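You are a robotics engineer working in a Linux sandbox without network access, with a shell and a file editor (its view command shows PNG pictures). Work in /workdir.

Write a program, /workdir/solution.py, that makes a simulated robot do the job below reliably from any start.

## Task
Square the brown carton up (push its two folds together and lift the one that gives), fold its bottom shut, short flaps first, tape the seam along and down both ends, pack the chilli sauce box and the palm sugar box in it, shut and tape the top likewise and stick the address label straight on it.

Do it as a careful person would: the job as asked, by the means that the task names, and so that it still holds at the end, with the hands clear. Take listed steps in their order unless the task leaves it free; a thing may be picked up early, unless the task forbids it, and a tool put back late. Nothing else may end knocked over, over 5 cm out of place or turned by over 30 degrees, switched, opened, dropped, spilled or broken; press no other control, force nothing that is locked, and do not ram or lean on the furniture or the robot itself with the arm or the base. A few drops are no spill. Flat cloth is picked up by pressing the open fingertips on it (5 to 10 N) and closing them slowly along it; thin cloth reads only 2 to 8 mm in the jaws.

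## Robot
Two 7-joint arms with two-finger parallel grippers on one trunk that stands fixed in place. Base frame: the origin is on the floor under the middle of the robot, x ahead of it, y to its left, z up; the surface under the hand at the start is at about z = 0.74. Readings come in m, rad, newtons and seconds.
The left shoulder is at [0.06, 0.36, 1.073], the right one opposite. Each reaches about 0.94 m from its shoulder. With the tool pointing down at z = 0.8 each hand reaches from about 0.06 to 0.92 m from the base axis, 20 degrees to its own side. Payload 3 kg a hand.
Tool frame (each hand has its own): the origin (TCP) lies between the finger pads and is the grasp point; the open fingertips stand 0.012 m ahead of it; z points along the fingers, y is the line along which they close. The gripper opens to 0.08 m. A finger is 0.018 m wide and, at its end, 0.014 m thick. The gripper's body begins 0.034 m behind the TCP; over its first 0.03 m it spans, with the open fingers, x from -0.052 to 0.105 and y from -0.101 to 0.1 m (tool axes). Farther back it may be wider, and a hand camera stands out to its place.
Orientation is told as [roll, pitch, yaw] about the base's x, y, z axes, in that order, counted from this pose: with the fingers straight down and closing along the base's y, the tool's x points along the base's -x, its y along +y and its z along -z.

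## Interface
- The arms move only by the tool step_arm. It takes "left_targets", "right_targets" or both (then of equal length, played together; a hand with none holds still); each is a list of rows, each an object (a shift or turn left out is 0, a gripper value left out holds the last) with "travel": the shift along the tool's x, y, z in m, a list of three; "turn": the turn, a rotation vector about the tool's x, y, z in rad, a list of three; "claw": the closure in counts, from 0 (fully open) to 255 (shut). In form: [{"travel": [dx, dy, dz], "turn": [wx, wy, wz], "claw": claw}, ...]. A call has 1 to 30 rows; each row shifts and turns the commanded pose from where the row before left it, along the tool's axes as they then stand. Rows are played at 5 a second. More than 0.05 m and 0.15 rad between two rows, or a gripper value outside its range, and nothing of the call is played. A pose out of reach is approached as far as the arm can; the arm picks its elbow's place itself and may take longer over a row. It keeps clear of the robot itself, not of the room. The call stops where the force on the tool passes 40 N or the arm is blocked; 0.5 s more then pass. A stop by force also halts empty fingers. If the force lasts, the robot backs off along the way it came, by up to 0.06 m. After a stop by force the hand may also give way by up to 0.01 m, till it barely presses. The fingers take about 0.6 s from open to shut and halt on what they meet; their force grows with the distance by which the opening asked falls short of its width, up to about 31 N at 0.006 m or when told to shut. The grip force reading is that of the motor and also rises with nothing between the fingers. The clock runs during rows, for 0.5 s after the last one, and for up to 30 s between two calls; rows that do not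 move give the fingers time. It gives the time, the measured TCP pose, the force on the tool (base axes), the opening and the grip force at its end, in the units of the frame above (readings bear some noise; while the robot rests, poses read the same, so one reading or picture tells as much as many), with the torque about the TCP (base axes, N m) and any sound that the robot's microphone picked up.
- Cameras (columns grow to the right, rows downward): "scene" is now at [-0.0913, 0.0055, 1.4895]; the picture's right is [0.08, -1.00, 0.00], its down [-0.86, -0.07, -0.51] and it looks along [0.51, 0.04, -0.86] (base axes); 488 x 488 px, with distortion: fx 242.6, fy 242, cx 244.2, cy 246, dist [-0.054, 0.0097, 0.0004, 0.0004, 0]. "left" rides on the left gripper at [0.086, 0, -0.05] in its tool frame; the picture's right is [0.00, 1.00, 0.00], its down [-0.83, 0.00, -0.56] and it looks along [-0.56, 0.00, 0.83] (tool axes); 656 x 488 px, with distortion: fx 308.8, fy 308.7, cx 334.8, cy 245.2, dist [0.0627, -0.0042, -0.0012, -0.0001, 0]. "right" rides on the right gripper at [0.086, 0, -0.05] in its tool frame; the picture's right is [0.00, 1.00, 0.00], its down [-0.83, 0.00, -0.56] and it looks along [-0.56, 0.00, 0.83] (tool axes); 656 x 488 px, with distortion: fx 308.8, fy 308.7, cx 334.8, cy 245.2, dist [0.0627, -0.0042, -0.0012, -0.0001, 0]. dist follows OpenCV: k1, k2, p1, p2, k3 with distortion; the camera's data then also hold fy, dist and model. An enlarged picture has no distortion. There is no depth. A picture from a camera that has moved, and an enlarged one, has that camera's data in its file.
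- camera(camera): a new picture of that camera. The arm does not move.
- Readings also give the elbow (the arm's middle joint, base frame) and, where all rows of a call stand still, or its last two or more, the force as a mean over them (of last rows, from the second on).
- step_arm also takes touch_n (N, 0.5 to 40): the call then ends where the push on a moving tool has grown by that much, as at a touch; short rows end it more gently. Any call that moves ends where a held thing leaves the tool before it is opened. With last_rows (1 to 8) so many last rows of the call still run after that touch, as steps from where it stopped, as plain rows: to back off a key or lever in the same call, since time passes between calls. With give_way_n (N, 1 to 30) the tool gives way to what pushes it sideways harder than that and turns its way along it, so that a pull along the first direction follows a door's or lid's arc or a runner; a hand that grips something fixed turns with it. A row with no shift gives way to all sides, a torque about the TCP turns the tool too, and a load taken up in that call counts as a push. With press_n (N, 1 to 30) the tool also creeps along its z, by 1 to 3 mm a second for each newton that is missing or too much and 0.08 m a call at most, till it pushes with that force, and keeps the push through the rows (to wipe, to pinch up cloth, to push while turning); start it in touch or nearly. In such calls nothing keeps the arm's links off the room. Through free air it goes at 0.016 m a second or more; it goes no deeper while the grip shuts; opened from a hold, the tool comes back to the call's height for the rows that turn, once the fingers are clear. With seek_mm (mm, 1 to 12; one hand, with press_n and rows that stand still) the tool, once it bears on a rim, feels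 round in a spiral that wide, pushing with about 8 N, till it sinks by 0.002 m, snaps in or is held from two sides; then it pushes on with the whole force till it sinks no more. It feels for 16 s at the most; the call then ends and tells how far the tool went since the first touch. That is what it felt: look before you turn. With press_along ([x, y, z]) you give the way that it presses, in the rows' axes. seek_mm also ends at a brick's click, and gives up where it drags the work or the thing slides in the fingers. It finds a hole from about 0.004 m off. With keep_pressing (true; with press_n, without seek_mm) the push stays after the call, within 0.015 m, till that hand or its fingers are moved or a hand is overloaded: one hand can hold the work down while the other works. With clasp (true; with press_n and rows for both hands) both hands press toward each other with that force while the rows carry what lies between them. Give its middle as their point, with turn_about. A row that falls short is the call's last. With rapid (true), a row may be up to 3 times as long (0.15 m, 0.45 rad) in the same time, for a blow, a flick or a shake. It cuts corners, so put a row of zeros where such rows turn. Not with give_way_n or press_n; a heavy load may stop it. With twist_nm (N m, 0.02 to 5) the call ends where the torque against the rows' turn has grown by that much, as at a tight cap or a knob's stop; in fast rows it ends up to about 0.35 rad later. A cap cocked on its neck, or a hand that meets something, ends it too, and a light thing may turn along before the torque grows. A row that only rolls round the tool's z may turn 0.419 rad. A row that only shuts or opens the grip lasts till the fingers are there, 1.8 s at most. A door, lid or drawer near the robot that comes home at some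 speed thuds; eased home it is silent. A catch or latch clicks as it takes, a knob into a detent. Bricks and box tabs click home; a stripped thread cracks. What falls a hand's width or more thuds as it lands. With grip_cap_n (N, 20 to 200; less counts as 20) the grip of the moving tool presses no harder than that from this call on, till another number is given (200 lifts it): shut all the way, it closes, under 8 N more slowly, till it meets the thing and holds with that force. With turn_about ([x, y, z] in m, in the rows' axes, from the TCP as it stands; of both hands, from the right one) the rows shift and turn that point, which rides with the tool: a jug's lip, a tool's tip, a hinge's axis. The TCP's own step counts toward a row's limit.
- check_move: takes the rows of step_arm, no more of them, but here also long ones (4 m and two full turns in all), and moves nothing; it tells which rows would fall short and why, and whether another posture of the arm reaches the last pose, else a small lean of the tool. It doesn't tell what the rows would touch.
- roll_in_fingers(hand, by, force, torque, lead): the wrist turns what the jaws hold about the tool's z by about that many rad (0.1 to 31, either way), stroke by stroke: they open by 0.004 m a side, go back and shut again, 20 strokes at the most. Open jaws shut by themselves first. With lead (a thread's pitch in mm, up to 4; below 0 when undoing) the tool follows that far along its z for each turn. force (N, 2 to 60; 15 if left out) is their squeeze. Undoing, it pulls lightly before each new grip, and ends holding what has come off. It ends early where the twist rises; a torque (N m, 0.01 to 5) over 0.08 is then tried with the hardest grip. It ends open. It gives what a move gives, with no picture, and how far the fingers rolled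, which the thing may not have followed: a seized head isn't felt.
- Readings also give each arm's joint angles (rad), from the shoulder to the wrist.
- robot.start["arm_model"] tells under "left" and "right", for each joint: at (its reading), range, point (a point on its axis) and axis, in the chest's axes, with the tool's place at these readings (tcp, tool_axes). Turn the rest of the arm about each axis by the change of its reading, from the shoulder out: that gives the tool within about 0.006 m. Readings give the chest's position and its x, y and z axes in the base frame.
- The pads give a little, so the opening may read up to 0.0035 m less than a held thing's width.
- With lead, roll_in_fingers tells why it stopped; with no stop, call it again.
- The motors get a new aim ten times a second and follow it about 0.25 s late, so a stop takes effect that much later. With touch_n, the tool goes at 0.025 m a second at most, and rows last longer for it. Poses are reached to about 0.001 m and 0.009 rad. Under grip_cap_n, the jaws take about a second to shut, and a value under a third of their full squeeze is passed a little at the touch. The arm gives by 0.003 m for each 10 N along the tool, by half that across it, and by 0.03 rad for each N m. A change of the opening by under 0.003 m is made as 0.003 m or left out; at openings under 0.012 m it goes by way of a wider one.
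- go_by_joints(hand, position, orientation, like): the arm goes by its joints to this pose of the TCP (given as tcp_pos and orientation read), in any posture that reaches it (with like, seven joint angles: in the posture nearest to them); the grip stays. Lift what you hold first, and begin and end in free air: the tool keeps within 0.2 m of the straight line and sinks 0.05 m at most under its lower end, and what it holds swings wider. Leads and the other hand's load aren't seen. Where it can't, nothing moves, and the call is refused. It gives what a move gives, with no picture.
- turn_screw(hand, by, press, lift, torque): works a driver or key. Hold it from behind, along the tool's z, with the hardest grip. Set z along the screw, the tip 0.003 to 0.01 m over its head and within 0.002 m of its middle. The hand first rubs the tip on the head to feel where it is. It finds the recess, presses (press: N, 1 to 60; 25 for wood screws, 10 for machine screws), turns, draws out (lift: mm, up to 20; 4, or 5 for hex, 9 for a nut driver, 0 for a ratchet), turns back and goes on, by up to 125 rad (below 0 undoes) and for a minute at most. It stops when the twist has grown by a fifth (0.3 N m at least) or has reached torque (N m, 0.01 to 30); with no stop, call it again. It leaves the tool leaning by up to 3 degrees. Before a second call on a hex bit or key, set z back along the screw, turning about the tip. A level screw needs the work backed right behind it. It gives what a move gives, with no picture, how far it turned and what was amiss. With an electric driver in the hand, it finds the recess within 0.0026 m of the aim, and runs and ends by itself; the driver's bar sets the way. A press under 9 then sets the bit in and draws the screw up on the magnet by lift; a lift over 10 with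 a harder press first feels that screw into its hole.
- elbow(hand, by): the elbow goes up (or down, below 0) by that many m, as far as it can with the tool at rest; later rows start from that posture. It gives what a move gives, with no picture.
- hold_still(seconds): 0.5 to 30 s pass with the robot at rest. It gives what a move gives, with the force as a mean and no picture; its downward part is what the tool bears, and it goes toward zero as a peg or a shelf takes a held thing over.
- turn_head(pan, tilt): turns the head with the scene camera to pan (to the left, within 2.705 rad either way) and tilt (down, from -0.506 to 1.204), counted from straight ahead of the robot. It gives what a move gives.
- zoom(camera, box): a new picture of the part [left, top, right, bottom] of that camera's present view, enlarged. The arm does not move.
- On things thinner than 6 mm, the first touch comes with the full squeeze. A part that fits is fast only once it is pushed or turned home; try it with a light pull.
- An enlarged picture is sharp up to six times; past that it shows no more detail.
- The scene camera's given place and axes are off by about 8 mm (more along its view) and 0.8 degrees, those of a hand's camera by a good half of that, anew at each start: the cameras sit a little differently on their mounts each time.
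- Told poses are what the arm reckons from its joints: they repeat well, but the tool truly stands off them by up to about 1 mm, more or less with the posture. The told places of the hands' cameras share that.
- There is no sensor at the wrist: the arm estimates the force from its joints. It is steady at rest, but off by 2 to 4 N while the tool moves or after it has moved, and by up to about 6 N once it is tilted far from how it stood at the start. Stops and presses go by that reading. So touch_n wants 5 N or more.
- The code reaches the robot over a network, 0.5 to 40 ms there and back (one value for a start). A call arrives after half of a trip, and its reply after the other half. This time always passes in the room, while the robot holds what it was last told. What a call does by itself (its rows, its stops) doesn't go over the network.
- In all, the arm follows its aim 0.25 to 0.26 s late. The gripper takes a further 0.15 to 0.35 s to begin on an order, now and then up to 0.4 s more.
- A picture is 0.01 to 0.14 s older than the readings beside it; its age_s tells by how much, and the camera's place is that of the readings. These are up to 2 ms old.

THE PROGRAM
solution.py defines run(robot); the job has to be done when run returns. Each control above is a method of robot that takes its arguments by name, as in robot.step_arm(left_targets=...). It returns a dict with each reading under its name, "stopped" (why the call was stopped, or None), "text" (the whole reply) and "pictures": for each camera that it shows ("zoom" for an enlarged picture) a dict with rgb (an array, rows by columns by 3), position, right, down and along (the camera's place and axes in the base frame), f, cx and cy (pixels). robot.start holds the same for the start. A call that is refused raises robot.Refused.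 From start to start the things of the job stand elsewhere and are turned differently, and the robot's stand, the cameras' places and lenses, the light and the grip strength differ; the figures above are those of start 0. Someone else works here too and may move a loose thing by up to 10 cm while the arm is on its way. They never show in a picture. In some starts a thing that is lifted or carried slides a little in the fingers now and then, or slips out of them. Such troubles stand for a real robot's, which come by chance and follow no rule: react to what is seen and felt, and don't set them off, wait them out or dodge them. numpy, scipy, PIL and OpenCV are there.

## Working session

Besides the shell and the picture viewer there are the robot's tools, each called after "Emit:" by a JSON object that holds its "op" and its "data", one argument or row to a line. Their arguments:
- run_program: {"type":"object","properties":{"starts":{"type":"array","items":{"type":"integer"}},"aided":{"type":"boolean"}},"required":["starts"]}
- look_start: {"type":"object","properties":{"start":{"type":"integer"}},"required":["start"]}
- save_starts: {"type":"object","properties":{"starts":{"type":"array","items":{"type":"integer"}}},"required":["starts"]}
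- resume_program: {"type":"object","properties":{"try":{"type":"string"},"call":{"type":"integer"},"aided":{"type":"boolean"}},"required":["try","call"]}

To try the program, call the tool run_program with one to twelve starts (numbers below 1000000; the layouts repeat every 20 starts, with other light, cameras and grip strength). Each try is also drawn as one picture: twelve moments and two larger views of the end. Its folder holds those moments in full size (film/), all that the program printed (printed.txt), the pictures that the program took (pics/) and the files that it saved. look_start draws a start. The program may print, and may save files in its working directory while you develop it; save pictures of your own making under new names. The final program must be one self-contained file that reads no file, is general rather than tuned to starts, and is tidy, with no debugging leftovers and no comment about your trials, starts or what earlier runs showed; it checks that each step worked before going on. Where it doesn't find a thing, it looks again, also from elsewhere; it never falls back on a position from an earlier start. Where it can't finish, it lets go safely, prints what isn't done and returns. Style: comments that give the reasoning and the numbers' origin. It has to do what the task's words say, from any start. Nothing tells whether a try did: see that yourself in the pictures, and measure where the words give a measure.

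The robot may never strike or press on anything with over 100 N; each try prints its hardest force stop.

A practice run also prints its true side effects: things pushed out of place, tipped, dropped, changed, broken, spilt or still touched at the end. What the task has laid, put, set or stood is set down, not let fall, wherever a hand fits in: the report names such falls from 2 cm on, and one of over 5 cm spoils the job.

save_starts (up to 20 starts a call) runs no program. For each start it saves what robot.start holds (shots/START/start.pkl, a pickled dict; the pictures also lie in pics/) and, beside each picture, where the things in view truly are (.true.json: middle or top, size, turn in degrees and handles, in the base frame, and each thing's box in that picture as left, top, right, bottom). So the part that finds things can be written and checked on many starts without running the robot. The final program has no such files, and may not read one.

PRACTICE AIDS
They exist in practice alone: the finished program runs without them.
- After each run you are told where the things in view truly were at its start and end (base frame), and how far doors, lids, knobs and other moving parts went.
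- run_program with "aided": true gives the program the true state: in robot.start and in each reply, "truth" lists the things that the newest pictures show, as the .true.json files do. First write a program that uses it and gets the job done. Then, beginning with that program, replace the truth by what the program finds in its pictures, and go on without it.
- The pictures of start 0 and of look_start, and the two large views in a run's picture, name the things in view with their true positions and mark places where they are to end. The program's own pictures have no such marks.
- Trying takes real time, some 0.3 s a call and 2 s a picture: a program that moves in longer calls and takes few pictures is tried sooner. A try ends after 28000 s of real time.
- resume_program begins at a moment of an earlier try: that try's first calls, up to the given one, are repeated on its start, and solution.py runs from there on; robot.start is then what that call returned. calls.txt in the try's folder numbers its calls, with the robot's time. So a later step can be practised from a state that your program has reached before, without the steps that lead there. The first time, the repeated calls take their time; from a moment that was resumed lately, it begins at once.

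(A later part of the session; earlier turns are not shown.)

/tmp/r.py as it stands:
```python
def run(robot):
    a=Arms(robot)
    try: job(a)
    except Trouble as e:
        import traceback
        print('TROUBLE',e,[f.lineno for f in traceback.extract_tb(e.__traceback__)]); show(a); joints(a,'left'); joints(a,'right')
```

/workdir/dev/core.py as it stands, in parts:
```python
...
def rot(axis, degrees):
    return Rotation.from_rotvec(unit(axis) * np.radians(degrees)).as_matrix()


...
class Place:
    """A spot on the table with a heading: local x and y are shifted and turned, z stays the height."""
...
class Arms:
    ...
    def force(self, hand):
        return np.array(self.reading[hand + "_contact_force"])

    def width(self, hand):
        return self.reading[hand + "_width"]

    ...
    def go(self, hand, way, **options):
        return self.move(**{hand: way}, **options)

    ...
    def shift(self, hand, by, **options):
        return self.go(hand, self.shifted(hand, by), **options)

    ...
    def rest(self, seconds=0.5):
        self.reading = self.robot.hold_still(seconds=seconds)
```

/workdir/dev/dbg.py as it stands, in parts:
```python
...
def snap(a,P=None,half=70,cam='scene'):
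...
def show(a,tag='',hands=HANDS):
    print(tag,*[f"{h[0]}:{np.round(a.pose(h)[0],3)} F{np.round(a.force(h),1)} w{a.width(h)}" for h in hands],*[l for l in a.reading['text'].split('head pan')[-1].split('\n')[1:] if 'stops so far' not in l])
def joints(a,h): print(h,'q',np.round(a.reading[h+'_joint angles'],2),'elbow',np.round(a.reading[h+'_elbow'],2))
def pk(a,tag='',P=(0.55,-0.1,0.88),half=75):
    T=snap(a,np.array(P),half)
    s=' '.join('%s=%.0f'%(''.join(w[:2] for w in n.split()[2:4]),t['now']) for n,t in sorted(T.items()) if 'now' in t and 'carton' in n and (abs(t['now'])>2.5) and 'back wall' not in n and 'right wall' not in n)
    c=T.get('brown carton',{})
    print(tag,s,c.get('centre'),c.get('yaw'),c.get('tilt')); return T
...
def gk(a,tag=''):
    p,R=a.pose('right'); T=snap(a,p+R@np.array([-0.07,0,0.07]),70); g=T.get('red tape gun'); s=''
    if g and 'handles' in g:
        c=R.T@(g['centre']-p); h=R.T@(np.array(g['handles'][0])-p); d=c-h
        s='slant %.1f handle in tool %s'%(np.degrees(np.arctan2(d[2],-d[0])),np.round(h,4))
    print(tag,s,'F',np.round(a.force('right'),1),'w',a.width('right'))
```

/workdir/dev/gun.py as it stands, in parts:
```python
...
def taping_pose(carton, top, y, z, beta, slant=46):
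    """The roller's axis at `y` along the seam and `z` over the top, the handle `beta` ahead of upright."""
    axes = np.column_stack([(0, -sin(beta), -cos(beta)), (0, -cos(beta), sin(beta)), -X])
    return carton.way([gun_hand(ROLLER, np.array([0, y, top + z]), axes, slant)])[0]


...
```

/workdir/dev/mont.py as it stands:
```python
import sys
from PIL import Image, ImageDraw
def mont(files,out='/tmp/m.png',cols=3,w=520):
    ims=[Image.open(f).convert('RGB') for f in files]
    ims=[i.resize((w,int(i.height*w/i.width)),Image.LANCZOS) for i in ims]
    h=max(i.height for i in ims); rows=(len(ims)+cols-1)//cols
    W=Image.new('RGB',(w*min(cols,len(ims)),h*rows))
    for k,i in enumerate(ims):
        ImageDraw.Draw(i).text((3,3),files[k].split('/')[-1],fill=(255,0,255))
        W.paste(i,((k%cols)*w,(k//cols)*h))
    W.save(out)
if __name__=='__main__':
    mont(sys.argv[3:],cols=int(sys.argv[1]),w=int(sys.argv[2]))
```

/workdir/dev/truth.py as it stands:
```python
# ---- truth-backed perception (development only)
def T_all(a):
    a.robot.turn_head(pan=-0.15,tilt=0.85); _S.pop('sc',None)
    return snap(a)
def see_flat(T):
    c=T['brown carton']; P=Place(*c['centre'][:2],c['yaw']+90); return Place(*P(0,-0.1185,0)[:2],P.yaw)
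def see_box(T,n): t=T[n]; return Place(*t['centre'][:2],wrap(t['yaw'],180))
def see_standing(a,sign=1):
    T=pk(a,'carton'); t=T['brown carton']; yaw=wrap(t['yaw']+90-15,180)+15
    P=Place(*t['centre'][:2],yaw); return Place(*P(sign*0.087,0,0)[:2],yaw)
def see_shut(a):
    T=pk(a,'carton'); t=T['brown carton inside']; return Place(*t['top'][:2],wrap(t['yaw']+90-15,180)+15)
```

View /tmp/m.png

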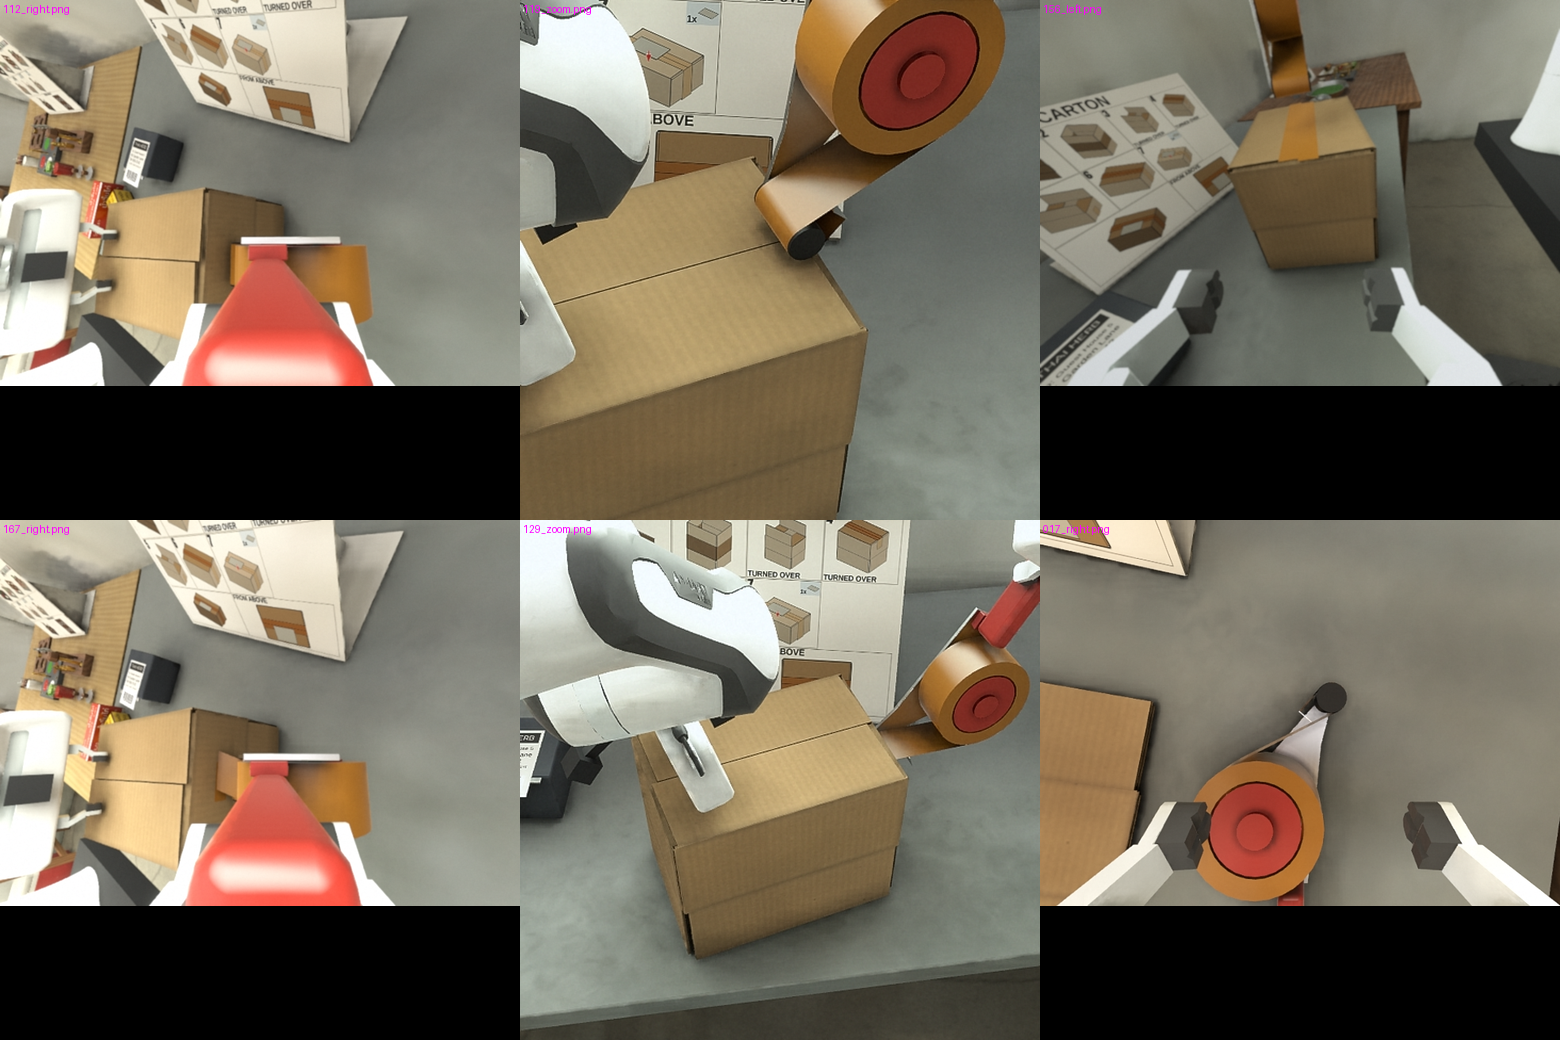

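```bash
cd /workdir; cut -c1-170 runs/049_start21/printed.txt | head -30; echo; cut -c1-170 runs/051_start21/printed.txt | head -20; echo; cut -c1-170 runs/054_start21/printed.txt | head -30
```

```text
(-0.129, -0.045, -35) r:[ 0.591 -0.357  1.062] F[-0.6 -7.3 -3.8] w0.0228
(-0.112, 0.018, 0) r:[ 0.555 -0.215  1.188] F[ 0.1 -1.6 -3. ] w0.0221
 babo=89 frbo=88 lebo=90 lewa=88 ribo=90 [0.441, -0.093, 0.876] -76.0 90
(-0.11, 0.008, 0) r:[ 0.554 -0.212  1.179] F[ 0.  -2.   2.2] w0.0218 heard: rip
(-0.06, 0.008, 5) r:[ 0.537 -0.144  1.181] F[ 0.1 -2.   2.5] w0.0218 heard: rip
 babo=90 frbo=90 lebo=90 lewa=88 ribo=90 [0.441, -0.093, 0.876] -76.0 90
(0.11, 0.008, 55) r:[0.452 0.203 1.107] F[2.3 1.9 2. ] w0.0221 heard: rip, rip, rip
 babo=90 frbo=90 lebo=90 lewa=88 ribo=90 [0.44, -0.094, 0.876] -76.0 90
right q [-1.37 -0.57  2.42  1.57 -0.83  1.26 -2.34] elbow [ 0.07 -0.13  1.3 ]
TROUBLE the right arm fell short of its aim [480, 498, 490, 154, 143]
 l:[0.299 0.618 1.147] F[ 1.2  0.  -1.1] w0.0598 r:[0.443 0.241 1.077] F[ 1.5  0.6 -0.6] w0.0221
left q [ 0.41 -1.15 -0.82  2.42 -0.73  1.67  0.26] elbow [-0.16  0.52  1.25]
right q [-1.38 -0.78  2.41  1.38 -0.73  1.33 -2.42] elbow [ 0.06 -0.09  1.26]

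(0.135, -0.006, 60) r:[0.442 0.242 1.071] F[ 2.2  0.8 -0.2] w0.0221
 babo=90 frbo=90 lebo=90 lewa=88 None None None
(0.133, -0.055, 60) r:[0.443 0.239 1.022] F[ 1.5  1.2 -0.4] w0.0221
 babo=90 frbo=90 lebo=90 lewa=88 None None None
right q [-1.4  -0.83  2.45  1.41 -0.74  1.3  -2.35] elbow [ 0.06 -0.08  1.24]
(0.133, -0.055, 50) r:[0.449 0.212 1.053] F[ 1.6  2.7 -1.5] w0.0221
(0.133, -0.055, 42) r:[0.456 0.186 1.073] F[ 1.1  0.6 -1.3] w0.0221
 babo=90 frbo=90 lebo=90 lewa=88 [0.44, -0.095, 0.876] -76.0 90
(0.133, -0.055, 35) r:[0.462 0.162 1.088] F[ 0.5  0.9 -2.5] w0.0221
 babo=90 frbo=90 lebo=90 lewa=88 [0.44, -0.095, 0.876] -76.0 90
(0.133, -0.055, 28) r:[0.468 0.136 1.1  ] F[ 0.7 -0.2 -1.7] w0.0221
 babo=90 frbo=90 lebo=90 lewa=88 [0.442, -0.101, 0.876] -75.0 90

(-0.129, -0.045, -35) r:[ 0.591 -0.357  1.062] F[-0.5 -6.9 -4.1] w0.0228
rest r:[ 0.591 -0.357  1.062] F[-0.7 -6.9 -4. ] w0.0228
(-0.129, -0.035, -35) r:[ 0.591 -0.357  1.071] F[-0.8 -5.6 -4.4] w0.0228
(-0.126, -0.035, -35) r:[ 0.59  -0.354  1.072] F[-0.5 -6.5 -3.9] w0.023
(-0.126, -0.025, -35) r:[ 0.59  -0.354  1.081] F[-0.2 -5.3 -4.3] w0.023
(-0.128, -0.025, -25) r:[ 0.582 -0.323  1.107] F[ 0.1 -4.5 -4.1] w0.023
(-0.128, -0.025, -45) r:[ 0.596 -0.383  1.05 ] F[ 0.6 -5.  -4.3] w0.0235
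(-0.128, -0.015, -45) r:[ 0.597 -0.383  1.06 ] F[ 0.1 -5.2 -4.5] w0.0235
holder l:[ 0.504 -0.004  0.943] F[-0.5  0.8  9.1] w0.0595
(-0.128, -0.045, -35) r:[ 0.59  -0.356  1.061] F[-0.9 -4.2 -3.8] w0.0233
 babo=90 frbo=90 lebo=90 lewa=88 ribo=90 [0.441, -0.093, 0.876] -76.0 90
```

```bash
cd /workdir/dev; cat > /tmp/x.py <<'E'
def job(a):
    c=Place(0.525,-0.072,14); top=0.931
    def tp(*k): return taping_pose(c,top,*k,slant=45.5)
    def do(steps,v=0.01):
        a.go('right',[tp(*s) for s in steps],step=v)
    a.shift('left',-0.002*Z); show(a,'holder',['left'])
    B=4
    do([(-0.15,-0.028,-35),(-0.15,-0.028,B)]); joints(a,'right')
    for y in (-0.134,-0.132,-0.130,-0.128,-0.125,-0.121):
        do([(-0.145,-0.028,B)]); do([(-0.140,-0.028,B)],0.002); a.rest(); f0=a.force('right'); t0=np.array(a.reading['right_ft_torque'])
        do([(y,-0.028,B)],0.001); a.rest(); print(y,np.round(c.axes.T@(a.force('right')-f0),1),np.round(c.axes.T@(a.reading['right_ft_torque']-t0),2),a.width('right'))
        do([(-0.145,-0.028,B),(-0.16,-0.065,-20)]); snap(a,c(0,-0.124,0.90),60,'right')
    pk(a)
E
./mk.sh core.py dbg.py truth.py boxes.py carton.py flaps.py gun.py /tmp/r.py /tmp/x.py
```

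```text
498 /workdir/solution.py
```

Emit:
{"op": "resume_program", "data": {
  "try": "048_start21",
  "call": 90,
  "aided": true
}}

```text
start 21: the program ran to its end; ended at 172 s after 24 calls; force stops 0; side effects: kit carton back bottom is still touched; kit carton front bottom is still touched; picture: runs/056_start21/film.png
truly, at the start (base frame, m): brown carton middle [0.568, -0.043, 0.742], turned -82.0 degrees; chilli sauce box middle [0.486, 0.154, 0.775], turned 1.0 degrees; brown carton inside top [0.524, -0.049, 0.828], turned -82.0 degrees; palm sugar box middle [0.529, 0.325, 0.765], turned 56.0 degrees; address label middle [0.673, 0.227, 0.815], turned -98.0 degrees; label feeder middle [0.699, 0.223, 0.777], turned -98.0 degrees; brown carton back wall middle [0.592, -0.211, 0.752], turned to 178.0 degrees (shut 90.0, open 0.0); brown carton back top flap middle [0.685, -0.198, 0.752], turned to 0.0 degrees (shut 90.0, open 0.0); brown carton front top flap middle [0.661, -0.029, 0.742], turned to 0.0 degrees (shut 90.0, open 0.0); brown carton left wall middle [0.564, -0.008, 0.749], turned to 2.0 degrees (shut 90.0, open 0.0); brown carton left top flap middle [0.653, 0.005, 0.749], turned to 0.0 degrees (shut 90.0, open 0.0); brown carton back bottom flap middle [0.499, -0.224, 0.752], turned to 0.0 degrees (shut 90.0, open 0.0); leaflet middle [0.899, -0.094, 0.873], turned -103.0 degrees; brown carton front bottom flap middle [0.476, -0.056, 0.742], turned to 0.0 degrees (shut 90.0, open 0.0); brown carton left bottom flap middle [0.474, -0.02, 0.749], turned to 0.0 degrees (shut 90.0, open 0.0); jar lid middle [0.615, 0.67, 0.755], turned -90.0 degrees
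truly, at the end (base frame, m): brown carton middle [0.441, -0.093, 0.876], turned -76.0 degrees; chilli sauce box middle [0.52, 0.426, 0.775], turned 0.0 degrees; brown carton inside top [0.525, -0.072, 0.921], turned -76.0 degrees; palm sugar box middle [0.529, 0.325, 0.765], turned 56.0 degrees; address label middle [0.673, 0.227, 0.815], turned -98.0 degrees; brown carton left bottom flap middle [0.505, 0.001, 0.923], turned to 89.7 degrees (shut 90.0, open 0.0); brown carton front bottom flap middle [0.483, -0.083, 0.929], turned to 87.0 degrees (shut 90.0, open 0.0); brown carton left wall middle [0.497, 0.043, 0.876], turned to 87.7 degrees (shut 90.0, open 0.0); brown carton back bottom flap middle [0.569, -0.068, 0.929], turned to 87.5 degrees (shut 90.0, open 0.0); brown carton back wall middle [0.611, -0.057, 0.876], turned to 92.3 degrees (shut 90.0, open 0.0); brown carton right bottom flap middle [0.547, -0.151, 0.923], turned to 89.7 degrees (shut 90.0, open 0.0); brown carton left top flap middle [0.497, 0.043, 0.787], turned to 0.0 degrees (shut 90.0, open 0.0); brown carton front top flap middle [0.441, -0.093, 0.783], turned to -0.9 degrees (shut 90.0, open 0.0); brown carton back top flap middle [0.61, -0.057, 0.783], turned to 1.9 degrees (shut 90.0, open 0.0); brown carton right wall middle [0.556, -0.193, 0.876], turned to 87.7 degrees (shut 90.0, open 0.0); brown carton right top flap middle [0.556, -0.194, 0.787], turned to -0.2 degrees (shut 90.0, open 0.0)
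truly, parts that move: brown carton back wall turns from 90 (shut) to 0 (open) degrees: 178 at the start, 92.3 to 178 on the way, 92.3 at the end; brown carton back top flap turns from 90 (shut) to 0 (open) degrees: 0 at the start, 0 to 2.1 on the way, 1.9 at the end; brown carton front top flap turns from 90 (shut) to 0 (open) degrees: 0 at the start, -1.2 to 0 on the way, -0.9 at the end; brown carton left wall turns from 90 (shut) to 0 (open) degrees: 2 at the start, 2 to 87.7 on the way, 87.7 at the end; brown carton left top flap turns from 90 (shut) to 0 (open) degrees: 0 at the start, 0 to 0 on the way, 0 at the end; brown carton back bottom flap turns from 90 (shut) to 0 (open) degrees: 0 at the start, 0 to 90 on the way, 87.5 at the end; brown carton front bottom flap turns from 90 (shut) to 0 (open) degrees: 0 at the start, 0 to 90 on the way, 87 at the end; brown carton left bottom flap turns from 90 (shut) to 0 (open) degrees: 0 at the start, 0 to 89.7 on the way, 89.7 at the end
holder l:[ 0.505 -0.004  0.943] F[-1.9 -0.9  9.6] w0.0595
right q [-2.22  0.5   2.41  2.53 -1.04  0.33 -2.39] elbow [ 0.04 -0.47  1.38]
-0.134 [ 0.1 -3.3 -1.2] [-0.33 -0.24 -0.05] 0.0221
-0.132 [ 0.2 -1.4  0.3] [-0.45 -0.01  0.11] 0.0221
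-0.13 [-0.  -3.1  0.3] [-0.4   0.42  0.05] 0.0221
TROUBLE stopped in row 11 (right hand): the held thing left the tool; the commanded pose is now the measured one [478, 495, 488, 152, 140]
 l:[ 0.505 -0.004  0.946] F[-1.9 -2.3  7.3] w0.06 r:[ 0.576 -0.299  1.1  ] F[-0.6 -2.3  0.8] w0.0 heard: thud stopped in row 11 (right hand): the held thing left the tool; the commanded pose is now the measured one
left q [ 1.7   0.36 -1.05  2.22  0.79  0.66 -1.2 ] elbow [0.11 0.2  1.35]
right q [-2.01  0.59  1.99  2.58 -0.88  0.15 -2.62] elbow [ 0.06 -0.53  1.35]
```

```bash
cd /workdir; sed -n '495p' runs/056_start21/solution.py | cut -c1-100; tail -8 runs/056_start21/calls.txt | cut -c1-200; ls runs/056_start21/pics runs/056_start21/film; rm -f /tmp/m.png; python3 dev/mont.py 3 500 $(ls runs/056_start21/pics/*.png | tail -4) $(ls runs/056_start21/film/*.png | tail -2)
```

```text
        do([(-0.145,-0.028,B),(-0.16,-0.065,-20)]); snap(a,c(0,-0.124,0.90),60,'right')
107 159.8 s camera
108 159.8 s zoom
109 163.0 s step_arm
110 164.1 s step_arm
111 165.1 s hold_still
112 167.7 s step_arm
113 168.7 s hold_still
114 171.8 s step_arm
runs/056_start21/film:
00_134s.png
01_134s.png
02_141s.png
03_141s.png
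04_151s.png
05_151s.png
06_160s.png
07_160s.png
08_169s.png
09_169s.png
10_172s.png
11_172s.png

runs/056_start21/pics:
113_right.json
113_right.png
123_right.json
123_right.png
124_zoom.json
124_zoom.png
133_right.json
133_right.png
134_zoom.json
134_zoom.png
```

View /tmp/m.png

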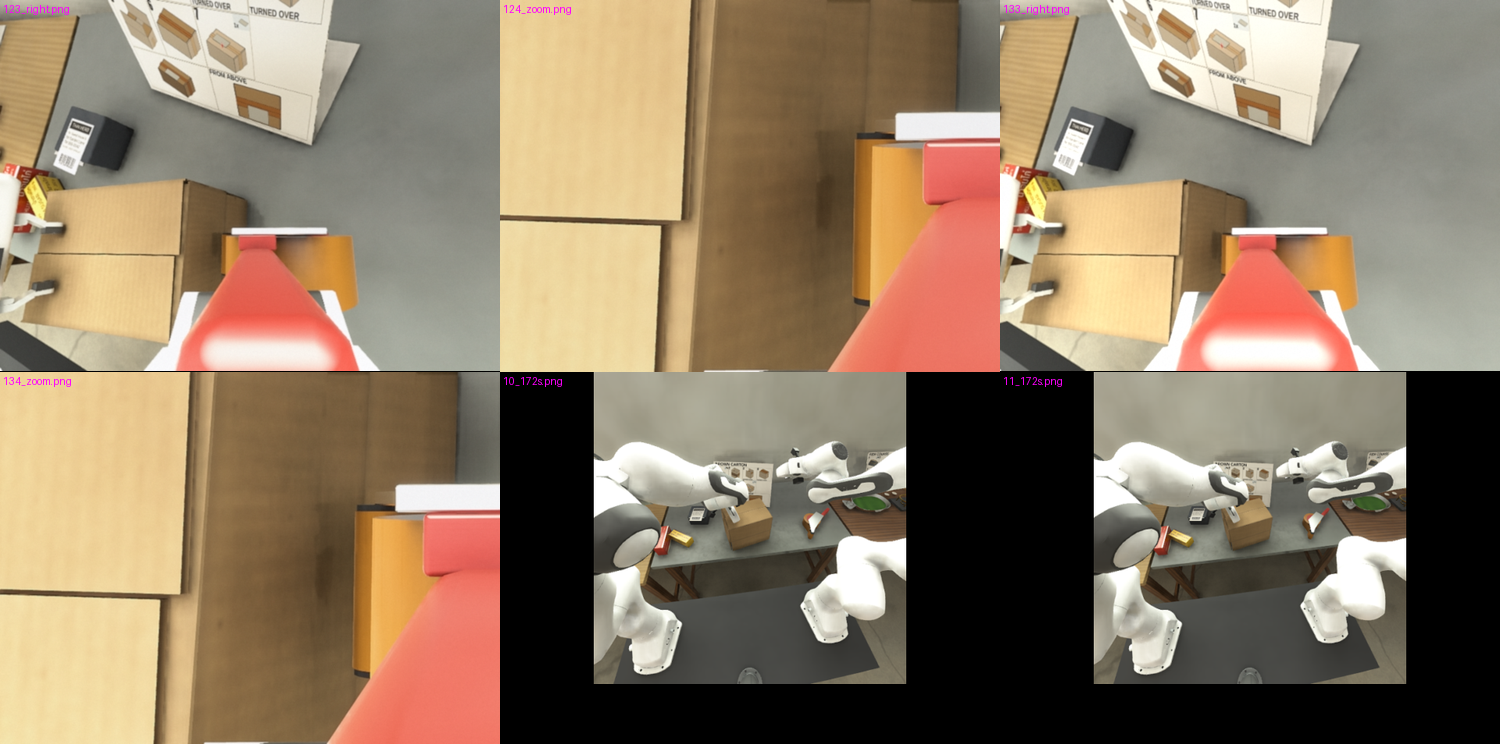

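```bash
cd /workdir/dev; cat > /tmp/x.py <<'E'
def job(a):
    c=Place(0.525,-0.072,14); top=0.931
    def tp(*k): return taping_pose(c,top,*k,slant=45.5)
    def do(steps,v=0.01):
        a.go('right',[tp(*s) for s in steps],step=v)
    a.shift('left',-0.002*Z); show(a,'holder',['left'])
    B=4
    do([(-0.15,-0.028,B)]); joints(a,'right')
    for y in (-0.131,-0.128,-0.125,-0.121,-0.116):
        do([(-0.140,-0.028,B)],0.002); a.rest(); f0=a.force('right'); t0=np.array(a.reading['right_ft_torque'])
        do([(y,-0.028,B)],0.001); a.rest(); print(y,np.round(c.axes.T@(a.force('right')-f0),1),np.round(c.axes.T@(a.reading['right_ft_torque']-t0),2),a.width('right'))
        do([(-0.15,-0.028,B)]); snap(a,c(0,-0.124,0.90),60,'right')
    pk(a)
E
./mk.sh core.py dbg.py truth.py boxes.py carton.py flaps.py gun.py /tmp/r.py /tmp/x.py
```

```text
498 /workdir/solution.py
```

Emit:
{"op": "resume_program", "data": {
  "try": "048_start21",
  "call": 90,
  "aided": true
}}

```text
start 21: the program ran to its end; ended at 146 s after 7 calls; force stops 0; side effects: kit carton back bottom is still touched; kit carton front bottom is still touched; picture: runs/057_start21/film.png
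truly, at the start (base frame, m): brown carton middle [0.568, -0.043, 0.742], turned -82.0 degrees; chilli sauce box middle [0.486, 0.154, 0.775], turned 1.0 degrees; brown carton inside top [0.524, -0.049, 0.828], turned -82.0 degrees; palm sugar box middle [0.529, 0.325, 0.765], turned 56.0 degrees; address label middle [0.673, 0.227, 0.815], turned -98.0 degrees; label feeder middle [0.699, 0.223, 0.777], turned -98.0 degrees; brown carton back wall middle [0.592, -0.211, 0.752], turned to 178.0 degrees (shut 90.0, open 0.0); brown carton back top flap middle [0.685, -0.198, 0.752], turned to 0.0 degrees (shut 90.0, open 0.0); brown carton front top flap middle [0.661, -0.029, 0.742], turned to 0.0 degrees (shut 90.0, open 0.0); brown carton left wall middle [0.564, -0.008, 0.749], turned to 2.0 degrees (shut 90.0, open 0.0); brown carton left top flap middle [0.653, 0.005, 0.749], turned to 0.0 degrees (shut 90.0, open 0.0); brown carton back bottom flap middle [0.499, -0.224, 0.752], turned to 0.0 degrees (shut 90.0, open 0.0); leaflet middle [0.899, -0.094, 0.873], turned -103.0 degrees; brown carton front bottom flap middle [0.476, -0.056, 0.742], turned to 0.0 degrees (shut 90.0, open 0.0); brown carton left bottom flap middle [0.474, -0.02, 0.749], turned to 0.0 degrees (shut 90.0, open 0.0); jar lid middle [0.615, 0.67, 0.755], turned -90.0 degrees
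truly, at the end (base frame, m): brown carton middle [0.441, -0.093, 0.876], turned -76.0 degrees; chilli sauce box middle [0.52, 0.426, 0.775], turned 0.0 degrees; brown carton inside top [0.525, -0.072, 0.921], turned -76.0 degrees; palm sugar box middle [0.529, 0.325, 0.765], turned 56.0 degrees; address label middle [0.673, 0.227, 0.815], turned -98.0 degrees; brown carton left bottom flap middle [0.506, 0.001, 0.923], turned to 89.7 degrees (shut 90.0, open 0.0); brown carton front bottom flap middle [0.483, -0.083, 0.929], turned to 86.9 degrees (shut 90.0, open 0.0); brown carton left wall middle [0.497, 0.043, 0.876], turned to 87.8 degrees (shut 90.0, open 0.0); brown carton back bottom flap middle [0.569, -0.068, 0.929], turned to 87.5 degrees (shut 90.0, open 0.0); brown carton back wall middle [0.611, -0.057, 0.876], turned to 92.2 degrees (shut 90.0, open 0.0); brown carton right bottom flap middle [0.547, -0.151, 0.923], turned to 89.7 degrees (shut 90.0, open 0.0); brown carton left top flap middle [0.497, 0.043, 0.786], turned to 0.0 degrees (shut 90.0, open 0.0); brown carton front top flap middle [0.441, -0.093, 0.783], turned to -1.0 degrees (shut 90.0, open 0.0); brown carton right wall middle [0.556, -0.193, 0.876], turned to 87.8 degrees (shut 90.0, open 0.0); brown carton right top flap middle [0.556, -0.194, 0.787], turned to -0.2 degrees (shut 90.0, open 0.0); label feeder middle [0.699, 0.223, 0.777], turned -98.0 degrees
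truly, parts that move: brown carton back wall turns from 90 (shut) to 0 (open) degrees: 178 at the start, 92.2 to 178 on the way, 92.2 at the end; brown carton back top flap turns from 90 (shut) to 0 (open) degrees: 0 at the start, 0 to 2.2 on the way, 2 at the end; brown carton front top flap turns from 90 (shut) to 0 (open) degrees: 0 at the start, -1.3 to 0 on the way, -1 at the end; brown carton left wall turns from 90 (shut) to 0 (open) degrees: 2 at the start, 2 to 87.8 on the way, 87.8 at the end; brown carton left top flap turns from 90 (shut) to 0 (open) degrees: 0 at the start, 0 to 0 on the way, 0 at the end; brown carton back bottom flap turns from 90 (shut) to 0 (open) degrees: 0 at the start, 0 to 90 on the way, 87.5 at the end; brown carton front bottom flap turns from 90 (shut) to 0 (open) degrees: 0 at the start, 0 to 89.9 on the way, 86.9 at the end; brown carton left bottom flap turns from 90 (shut) to 0 (open) degrees: 0 at the start, 0 to 89.7 on the way, 89.7 at the end
holder l:[ 0.505 -0.004  0.943] F[-2.  -0.7  9.2] w0.0595
right q [-2.21  0.51  2.41  2.54 -1.04  0.33 -2.4 ] elbow [ 0.04 -0.47  1.38]
-0.131 [ 0.2 -3.4 -0.8] [-0.4  -0.25 -0.16] 0.0221
TROUBLE stopped in row 2 (right hand): the held thing left the tool; the commanded pose is now the measured one [478, 495, 488, 152, 140]
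 l:[ 0.505 -0.004  0.945] F[-1.  -1.2  6.1] w0.0598 r:[ 0.561 -0.235  1.142] F[-0.2 -1.1  2.2] w0.0 heard: thud stopped in row 2 (right hand): the held thing left the tool; the commanded pose is now the measured one
left q [ 1.7   0.36 -1.05  2.22  0.79  0.66 -1.2 ] elbow [0.11 0.2  1.35]
right q [-2.22  0.5   2.41  2.53 -1.03  0.33 -2.4 ] elbow [ 0.05 -0.47  1.38]
```

```bash
cd /workdir; rm -f /tmp/m.png; python3 dev/mont.py 3 480 $(ls runs/057_start21/pics/*zoom.png)
```

```text
ls: cannot access 'runs/057_start21/pics/*zoom.png': No such file or directory
Traceback (most recent call last):
  File "/workdir/dev/mont.py", line 13, in <module>
    mont(sys.argv[3:],cols=int(sys.argv[1]),w=int(sys.argv[2]))
    ~~~~^^^^^^^^^^^^^^^^^^^^^^^^^^^^^^^^^^^^^^^^^^^^^^^^^^^^^^^
  File "/workdir/dev/mont.py", line 6, in mont
    h=max(i.height for i in ims); rows=(len(ims)+cols-1)//cols
ValueError: max() iterable argument is empty
```

View /tmp/m.png

```text
The path /tmp/m.png does not exist. Please provide a valid path.
```

```bash
cd /workdir; tail -7 runs/057_start21/calls.txt; ls runs/057_start21/film; python3 - <<'E'
from PIL import Image
import glob
ims=[Image.open(f) for f in sorted(glob.glob('/workdir/runs/057_start21/film/*.png'))]
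print(ims[0].size)
E
rm -f /tmp/m.png; cp runs/057_start21/film.png /tmp/m.png
```

```text
91 134.4 s step_arm
92 138.4 s step_arm
93 139.9 s step_arm
94 140.9 s hold_still
95 143.2 s step_arm
96 144.3 s hold_still
97 145.9 s step_arm
00_134s.png
01_134s.png
02_134s.png
03_141s.png
04_141s.png
05_141s.png
06_141s.png
07_141s.png
08_141s.png
09_146s.png
10_146s.png
11_146s.png
(640, 400)
```

View /tmp/m.png

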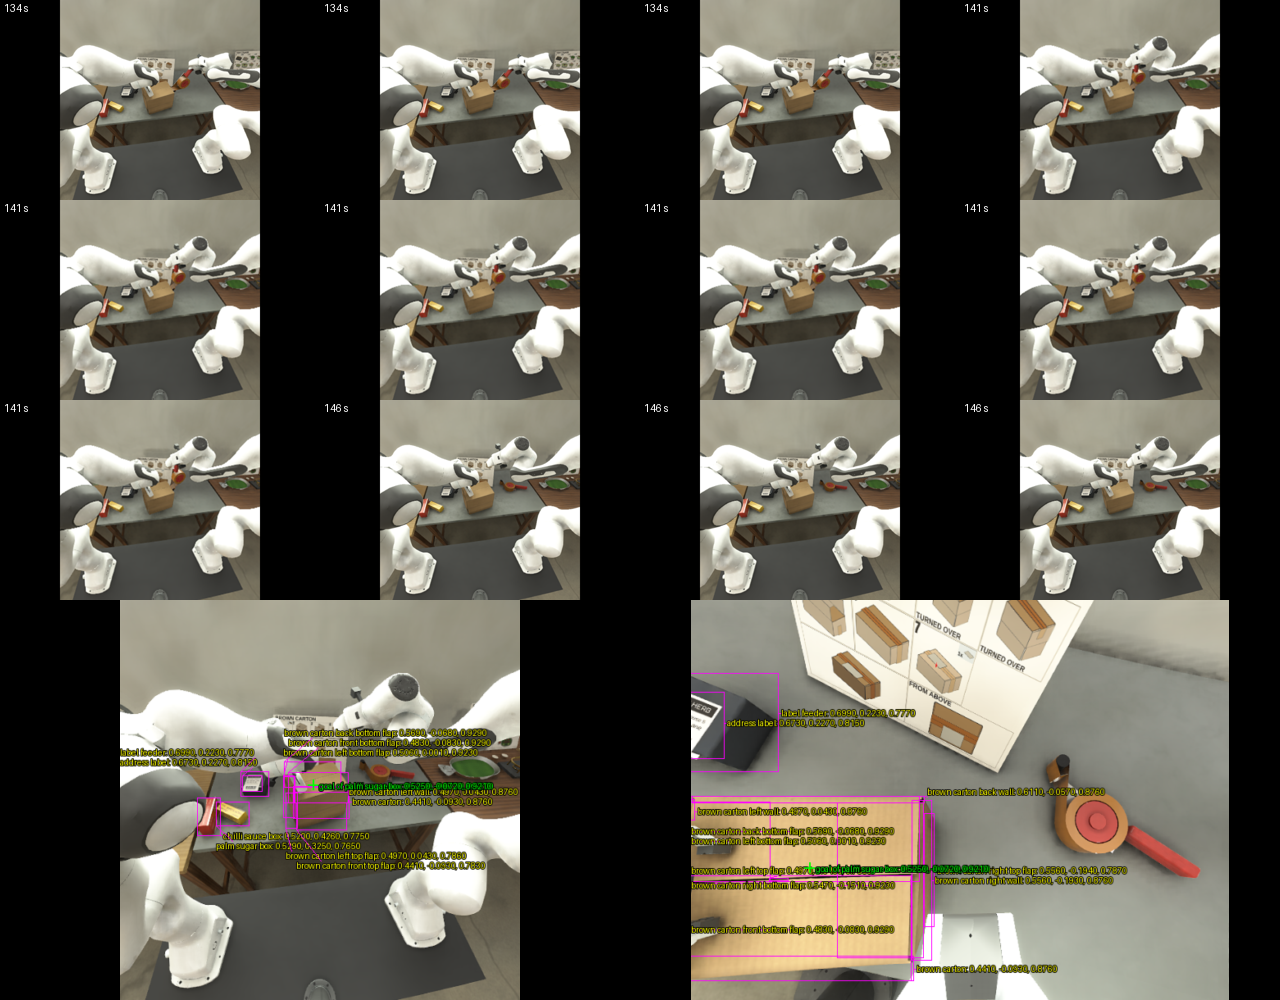

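```bash
cd /workdir/dev; cat > /tmp/x.py <<'E'
def job(a):
    c=Place(0.525,-0.072,14); top=0.931
    a.robot.camera(camera='right'); gk(a,'pressed')
    for i in range(8):
        a.shift('right',c.axes@(0,-0.001,0)); show(a,i,['right']); 
    a.robot.camera(camera='right'); gk(a,'free')
    a.shift('right',c.axes@(0,-0.012,0),step=0.01); show(a,i,['right']); 
    snap(a,c(0,-0.124,0.90),60,'right')
E
./mk.sh core.py dbg.py truth.py boxes.py carton.py flaps.py gun.py /tmp/r.py /tmp/x.py
```

```text
493 /workdir/solution.py
```

Emit:
{"op": "resume_program", "data": {
  "try": "057_start21",
  "call": 96,
  "aided": true
}}

```text
start 21: the program ran to its end; ended at 151 s after 16 calls; force stops 0; side effects: kit carton back bottom is still touched; kit carton front bottom is still touched; kit tape gun is still touched; picture: runs/058_start21/film.png
truly, at the start (base frame, m): brown carton middle [0.568, -0.043, 0.742], turned -82.0 degrees; chilli sauce box middle [0.486, 0.154, 0.775], turned 1.0 degrees; brown carton inside top [0.524, -0.049, 0.828], turned -82.0 degrees; palm sugar box middle [0.529, 0.325, 0.765], turned 56.0 degrees; address label middle [0.673, 0.227, 0.815], turned -98.0 degrees; label feeder middle [0.699, 0.223, 0.777], turned -98.0 degrees; brown carton back wall middle [0.592, -0.211, 0.752], turned to 178.0 degrees (shut 90.0, open 0.0); brown carton back top flap middle [0.685, -0.198, 0.752], turned to 0.0 degrees (shut 90.0, open 0.0); brown carton front top flap middle [0.661, -0.029, 0.742], turned to 0.0 degrees (shut 90.0, open 0.0); brown carton left wall middle [0.564, -0.008, 0.749], turned to 2.0 degrees (shut 90.0, open 0.0); brown carton left top flap middle [0.653, 0.005, 0.749], turned to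 0.0 degrees (shut 90.0, open 0.0); brown carton back bottom flap middle [0.499, -0.224, 0.752], turned to 0.0 degrees (shut 90.0, open 0.0); leaflet middle [0.899, -0.094, 0.873], turned -103.0 degrees; brown carton front bottom flap middle [0.476, -0.056, 0.742], turned to 0.0 degrees (shut 90.0, open 0.0); brown carton left bottom flap middle [0.474, -0.02, 0.749], turned to 0.0 degrees (shut 90.0, open 0.0); jar lid middle [0.615, 0.67, 0.755], turned -90.0 degrees
truly, at the end (base frame, m): brown carton middle [0.441, -0.093, 0.876], turned -76.0 degrees; chilli sauce box middle [0.52, 0.426, 0.775], turned 0.0 degrees; brown carton inside top [0.525, -0.072, 0.921], turned -76.0 degrees; palm sugar box middle [0.529, 0.325, 0.765], turned 56.0 degrees; address label middle [0.673, 0.227, 0.815], turned -98.0 degrees; brown carton left bottom flap middle [0.505, 0.001, 0.923], turned to 89.7 degrees (shut 90.0, open 0.0); brown carton left wall middle [0.497, 0.043, 0.876], turned to 87.7 degrees (shut 90.0, open 0.0); brown carton front bottom flap middle [0.483, -0.083, 0.927], turned to 89.9 degrees (shut 90.0, open 0.0); brown carton back bottom flap middle [0.569, -0.068, 0.927], turned to 90.0 degrees (shut 90.0, open 0.0); red tape gun middle [0.572, -0.257, 1.046], turned -83.0 degrees; brown carton back wall middle [0.611, -0.057, 0.876], turned to 92.3 degrees (shut 90.0, open 0.0); brown carton right bottom flap middle [0.547, -0.151, 0.923], turned to 89.7 degrees (shut 90.0, open 0.0); brown carton left top flap middle [0.497, 0.043, 0.786], turned to 0.0 degrees (shut 90.0, open 0.0); brown carton front top flap middle [0.44, -0.093, 0.783], turned to -1.1 degrees (shut 90.0, open 0.0); brown carton right wall middle [0.556, -0.193, 0.876], turned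 to 87.7 degrees (shut 90.0, open 0.0); brown carton right top flap middle [0.556, -0.193, 0.787], turned to 0.0 degrees (shut 90.0, open 0.0)
truly, parts that move: brown carton back wall turns from 90 (shut) to 0 (open) degrees: 178 at the start, 92.3 to 178 on the way, 92.3 at the end; brown carton back top flap turns from 90 (shut) to 0 (open) degrees: 0 at the start, 0 to 2.2 on the way, 2 at the end; brown carton front top flap turns from 90 (shut) to 0 (open) degrees: 0 at the start, -1.3 to 0 on the way, -1.1 at the end; brown carton left wall turns from 90 (shut) to 0 (open) degrees: 2 at the start, 2 to 87.7 on the way, 87.7 at the end; brown carton left top flap turns from 90 (shut) to 0 (open) degrees: 0 at the start, 0 to 0 on the way, 0 at the end; brown carton back bottom flap turns from 90 (shut) to 0 (open) degrees: 0 at the start, 0 to 90 on the way, 90 at the end; brown carton front bottom flap turns from 90 (shut) to 0 (open) degrees: 0 at the start, 0 to 89.9 on the way, 89.9 at the end; brown carton left bottom flap turns from 90 (shut) to 0 (open) degrees: 0 at the start, 0 to 89.7 on the way, 89.7 at the end
pressed slant 44.5 handle in tool [ 0.0024 -0.0001  0.0062] F [ 0.5 -5.2 -2.8] w 0.0221
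0 r:[ 0.556 -0.218  1.142] F[ 0.6 -4.4 -2.9] w0.0221
1 r:[ 0.557 -0.219  1.142] F[ 0.4 -4.  -3.5] w0.0221
2 r:[ 0.558 -0.219  1.142] F[ 0.  -3.5 -3.3] w0.0221
3 r:[ 0.558 -0.221  1.142] F[ 0.4 -2.8 -2.8] w0.0221
4 r:[ 0.558 -0.222  1.142] F[ 0.1 -2.7 -3.2] w0.0221
5 r:[ 0.558 -0.223  1.142] F[ 0.3 -2.  -2.9] w0.0221
6 r:[ 0.558 -0.223  1.142] F[ 0.1 -2.  -3. ] w0.0221
7 r:[ 0.558 -0.224  1.142] F[ 0.9 -1.6 -2.9] w0.0221
free slant 44.8 handle in tool [ 0.0021 -0.0002  0.0063] F [ 0.9 -1.6 -2.9] w 0.0221
7 r:[ 0.561 -0.236  1.142] F[ 0.5 -1.2 -3.3] w0.0221
```

```bash
cd /workdir; rm -f /tmp/m.png; ls runs/058_start21/pics/*.png; python3 dev/mont.py 3 480 $(ls runs/058_start21/pics/*.png | tail -3)
```

```text
runs/058_start21/pics/122_right.png
runs/058_start21/pics/123_scene.png
runs/058_start21/pics/124_zoom.png
runs/058_start21/pics/133_right.png
runs/058_start21/pics/134_zoom.png
runs/058_start21/pics/136_right.png
runs/058_start21/pics/137_zoom.png
```

View /tmp/m.png

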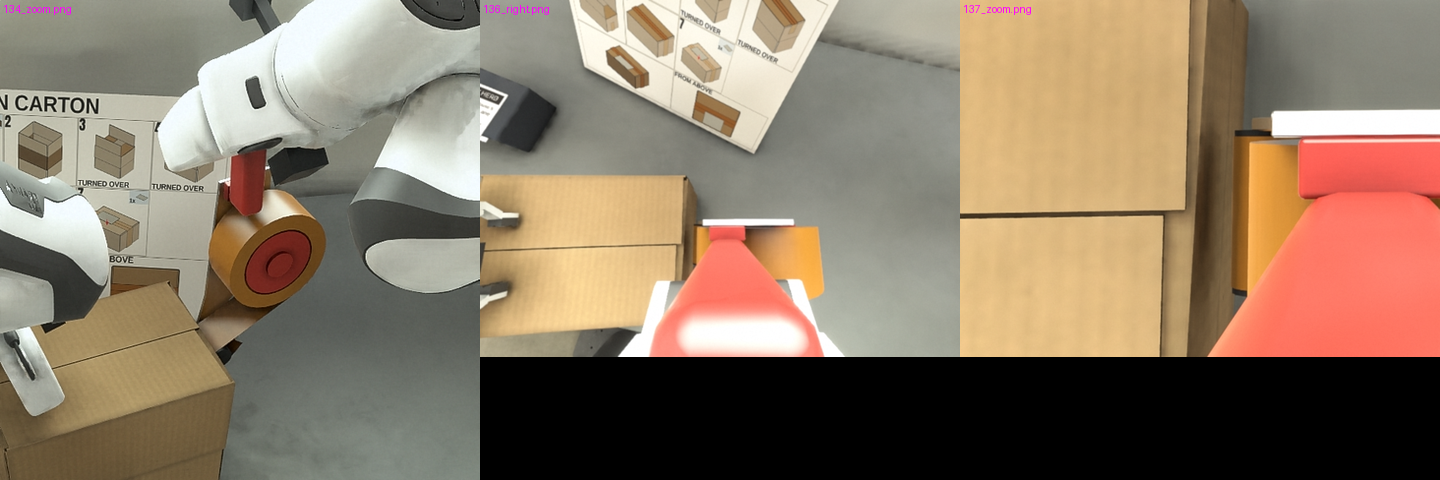

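```bash
cd /workdir/dev; cat > /tmp/x.py <<'E'
def job(a):
    c0=Place(0.525,-0.072,14); top=0.931
    e=c0(0,-0.124,0); c=Place(*(e+rot(Z,11.7)@(0,0.124,0))[:2],11.7)
    def tp(*k): return taping_pose(c,top,*k,slant=45)
    def do(steps,v=0.01):
        a.go('right',[tp(*s) for s in steps],step=v)
    B=4
    for y in (-0.132,-0.129,-0.126,-0.122):
        do([(-0.139,-0.028,B)],0.002); f0=a.force('right')
        do([(y,-0.028,B)],0.001); print(y,np.round(c.axes.T@(a.force('right')-f0),1),a.width('right'))
        do([(-0.139,-0.028,B)],0.002); do([(-0.15,-0.028,B)],0.005); snap(a,c(0,-0.124,0.90),60,'right')
E
./mk.sh core.py dbg.py truth.py boxes.py carton.py flaps.py gun.py /tmp/r.py /tmp/x.py
```

```text
496 /workdir/solution.py
```

Emit:
{"op": "resume_program", "data": {
  "try": "057_start21",
  "call": 96,
  "aided": false
}}

```text
start 21: the program ran to its end; ended at 174 s after 24 calls; force stops 0; side effects: kit carton back bottom is still touched; kit carton front bottom is still touched; kit tape gun is still touched; picture: runs/059_start21/film.png
truly, at the start (base frame, m): brown carton middle [0.568, -0.043, 0.742], turned -82.0 degrees; chilli sauce box middle [0.486, 0.154, 0.775], turned 1.0 degrees; brown carton inside top [0.524, -0.049, 0.828], turned -82.0 degrees; palm sugar box middle [0.529, 0.325, 0.765], turned 56.0 degrees; address label middle [0.673, 0.227, 0.815], turned -98.0 degrees; label feeder middle [0.699, 0.223, 0.777], turned -98.0 degrees; brown carton back wall middle [0.592, -0.211, 0.752], turned to 178.0 degrees (shut 90.0, open 0.0); brown carton back top flap middle [0.685, -0.198, 0.752], turned to 0.0 degrees (shut 90.0, open 0.0); brown carton front top flap middle [0.661, -0.029, 0.742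], turned to 0.0 degrees (shut 90.0, open 0.0); brown carton left wall middle [0.564, -0.008, 0.749], turned to 2.0 degrees (shut 90.0, open 0.0); brown carton left top flap middle [0.653, 0.005, 0.749], turned to 0.0 degrees (shut 90.0, open 0.0); brown carton back bottom flap middle [0.499, -0.224, 0.752], turned to 0.0 degrees (shut 90.0, open 0.0); leaflet middle [0.899, -0.094, 0.873], turned -103.0 degrees; brown carton front bottom flap middle [0.476, -0.056, 0.742], turned to 0.0 degrees (shut 90.0, open 0.0); brown carton left bottom flap middle [0.474, -0.02, 0.749], turned to 0.0 degrees (shut 90.0, open 0.0); jar lid middle [0.615, 0.67, 0.755], turned -90.0 degrees
truly, at the end (base frame, m): brown carton middle [0.441, -0.093, 0.876], turned -76.0 degrees; chilli sauce box middle [0.52, 0.426, 0.775], turned 0.0 degrees; brown carton inside top [0.525, -0.072, 0.921], turned -76.0 degrees; palm sugar box middle [0.529, 0.325, 0.765], turned 56.0 degrees; address label middle [0.673, 0.227, 0.815], turned -98.0 degrees; brown carton left bottom flap middle [0.505, 0.001, 0.923], turned to 89.7 degrees (shut 90.0, open 0.0); brown carton left wall middle [0.497, 0.043, 0.876], turned to 87.7 degrees (shut 90.0, open 0.0); brown carton front bottom flap middle [0.483, -0.082, 0.927], turned to 90.0 degrees (shut 90.0, open 0.0); brown carton back bottom flap middle [0.569, -0.068, 0.927], turned to 90.0 degrees (shut 90.0, open 0.0); red tape gun middle [0.567, -0.255, 1.039], turned -92.0 degrees; brown carton back wall middle [0.611, -0.057, 0.876], turned to 92.3 degrees (shut 90.0, open 0.0); brown carton right bottom flap middle [0.547, -0.151, 0.923], turned to 89.7 degrees (shut 90.0, open 0.0); brown carton left top flap middle [0.497, 0.043, 0.786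], turned to 0.0 degrees (shut 90.0, open 0.0); brown carton front top flap middle [0.44, -0.093, 0.783], turned to -1.1 degrees (shut 90.0, open 0.0); brown carton right wall middle [0.556, -0.193, 0.876], turned to 87.7 degrees (shut 90.0, open 0.0); brown carton right top flap middle [0.556, -0.193, 0.787], turned to 0.0 degrees (shut 90.0, open 0.0)
truly, parts that move: brown carton back wall turns from 90 (shut) to 0 (open) degrees: 178 at the start, 92.3 to 178 on the way, 92.3 at the end; brown carton back top flap turns from 90 (shut) to 0 (open) degrees: 0 at the start, 0 to 0 on the way, 0 at the end; brown carton front top flap turns from 90 (shut) to 0 (open) degrees: 0 at the start, -1.2 to 0 on the way, -1.1 at the end; brown carton left wall turns from 90 (shut) to 0 (open) degrees: 2 at the start, 2 to 87.7 on the way, 87.7 at the end; brown carton left top flap turns from 90 (shut) to 0 (open) degrees: 0 at the start, 0 to 0 on the way, 0 at the end; brown carton back bottom flap turns from 90 (shut) to 0 (open) degrees: 0 at the start, 0 to 90 on the way, 90 at the end; brown carton front bottom flap turns from 90 (shut) to 0 (open) degrees: 0 at the start, 0 to 90 on the way, 90 at the end; brown carton left bottom flap turns from 90 (shut) to 0 (open) degrees: 0 at the start, 0 to 89.7 on the way, 89.7 at the end
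-0.132 [-0.  -2.1 -0.1] 0.0223
-0.129 [-0.2  0.2  0.4] 0.0226
-0.126 [-0.7 -1.5  0.6] 0.0228
-0.122 [-0.4  0.4 -0.7] 0.023
```

```bash
cd /workdir; rm -f /tmp/m.png; python3 dev/mont.py 4 350 $(ls runs/059_start21/pics/*zoom.png)
```

```text
(no output)
```

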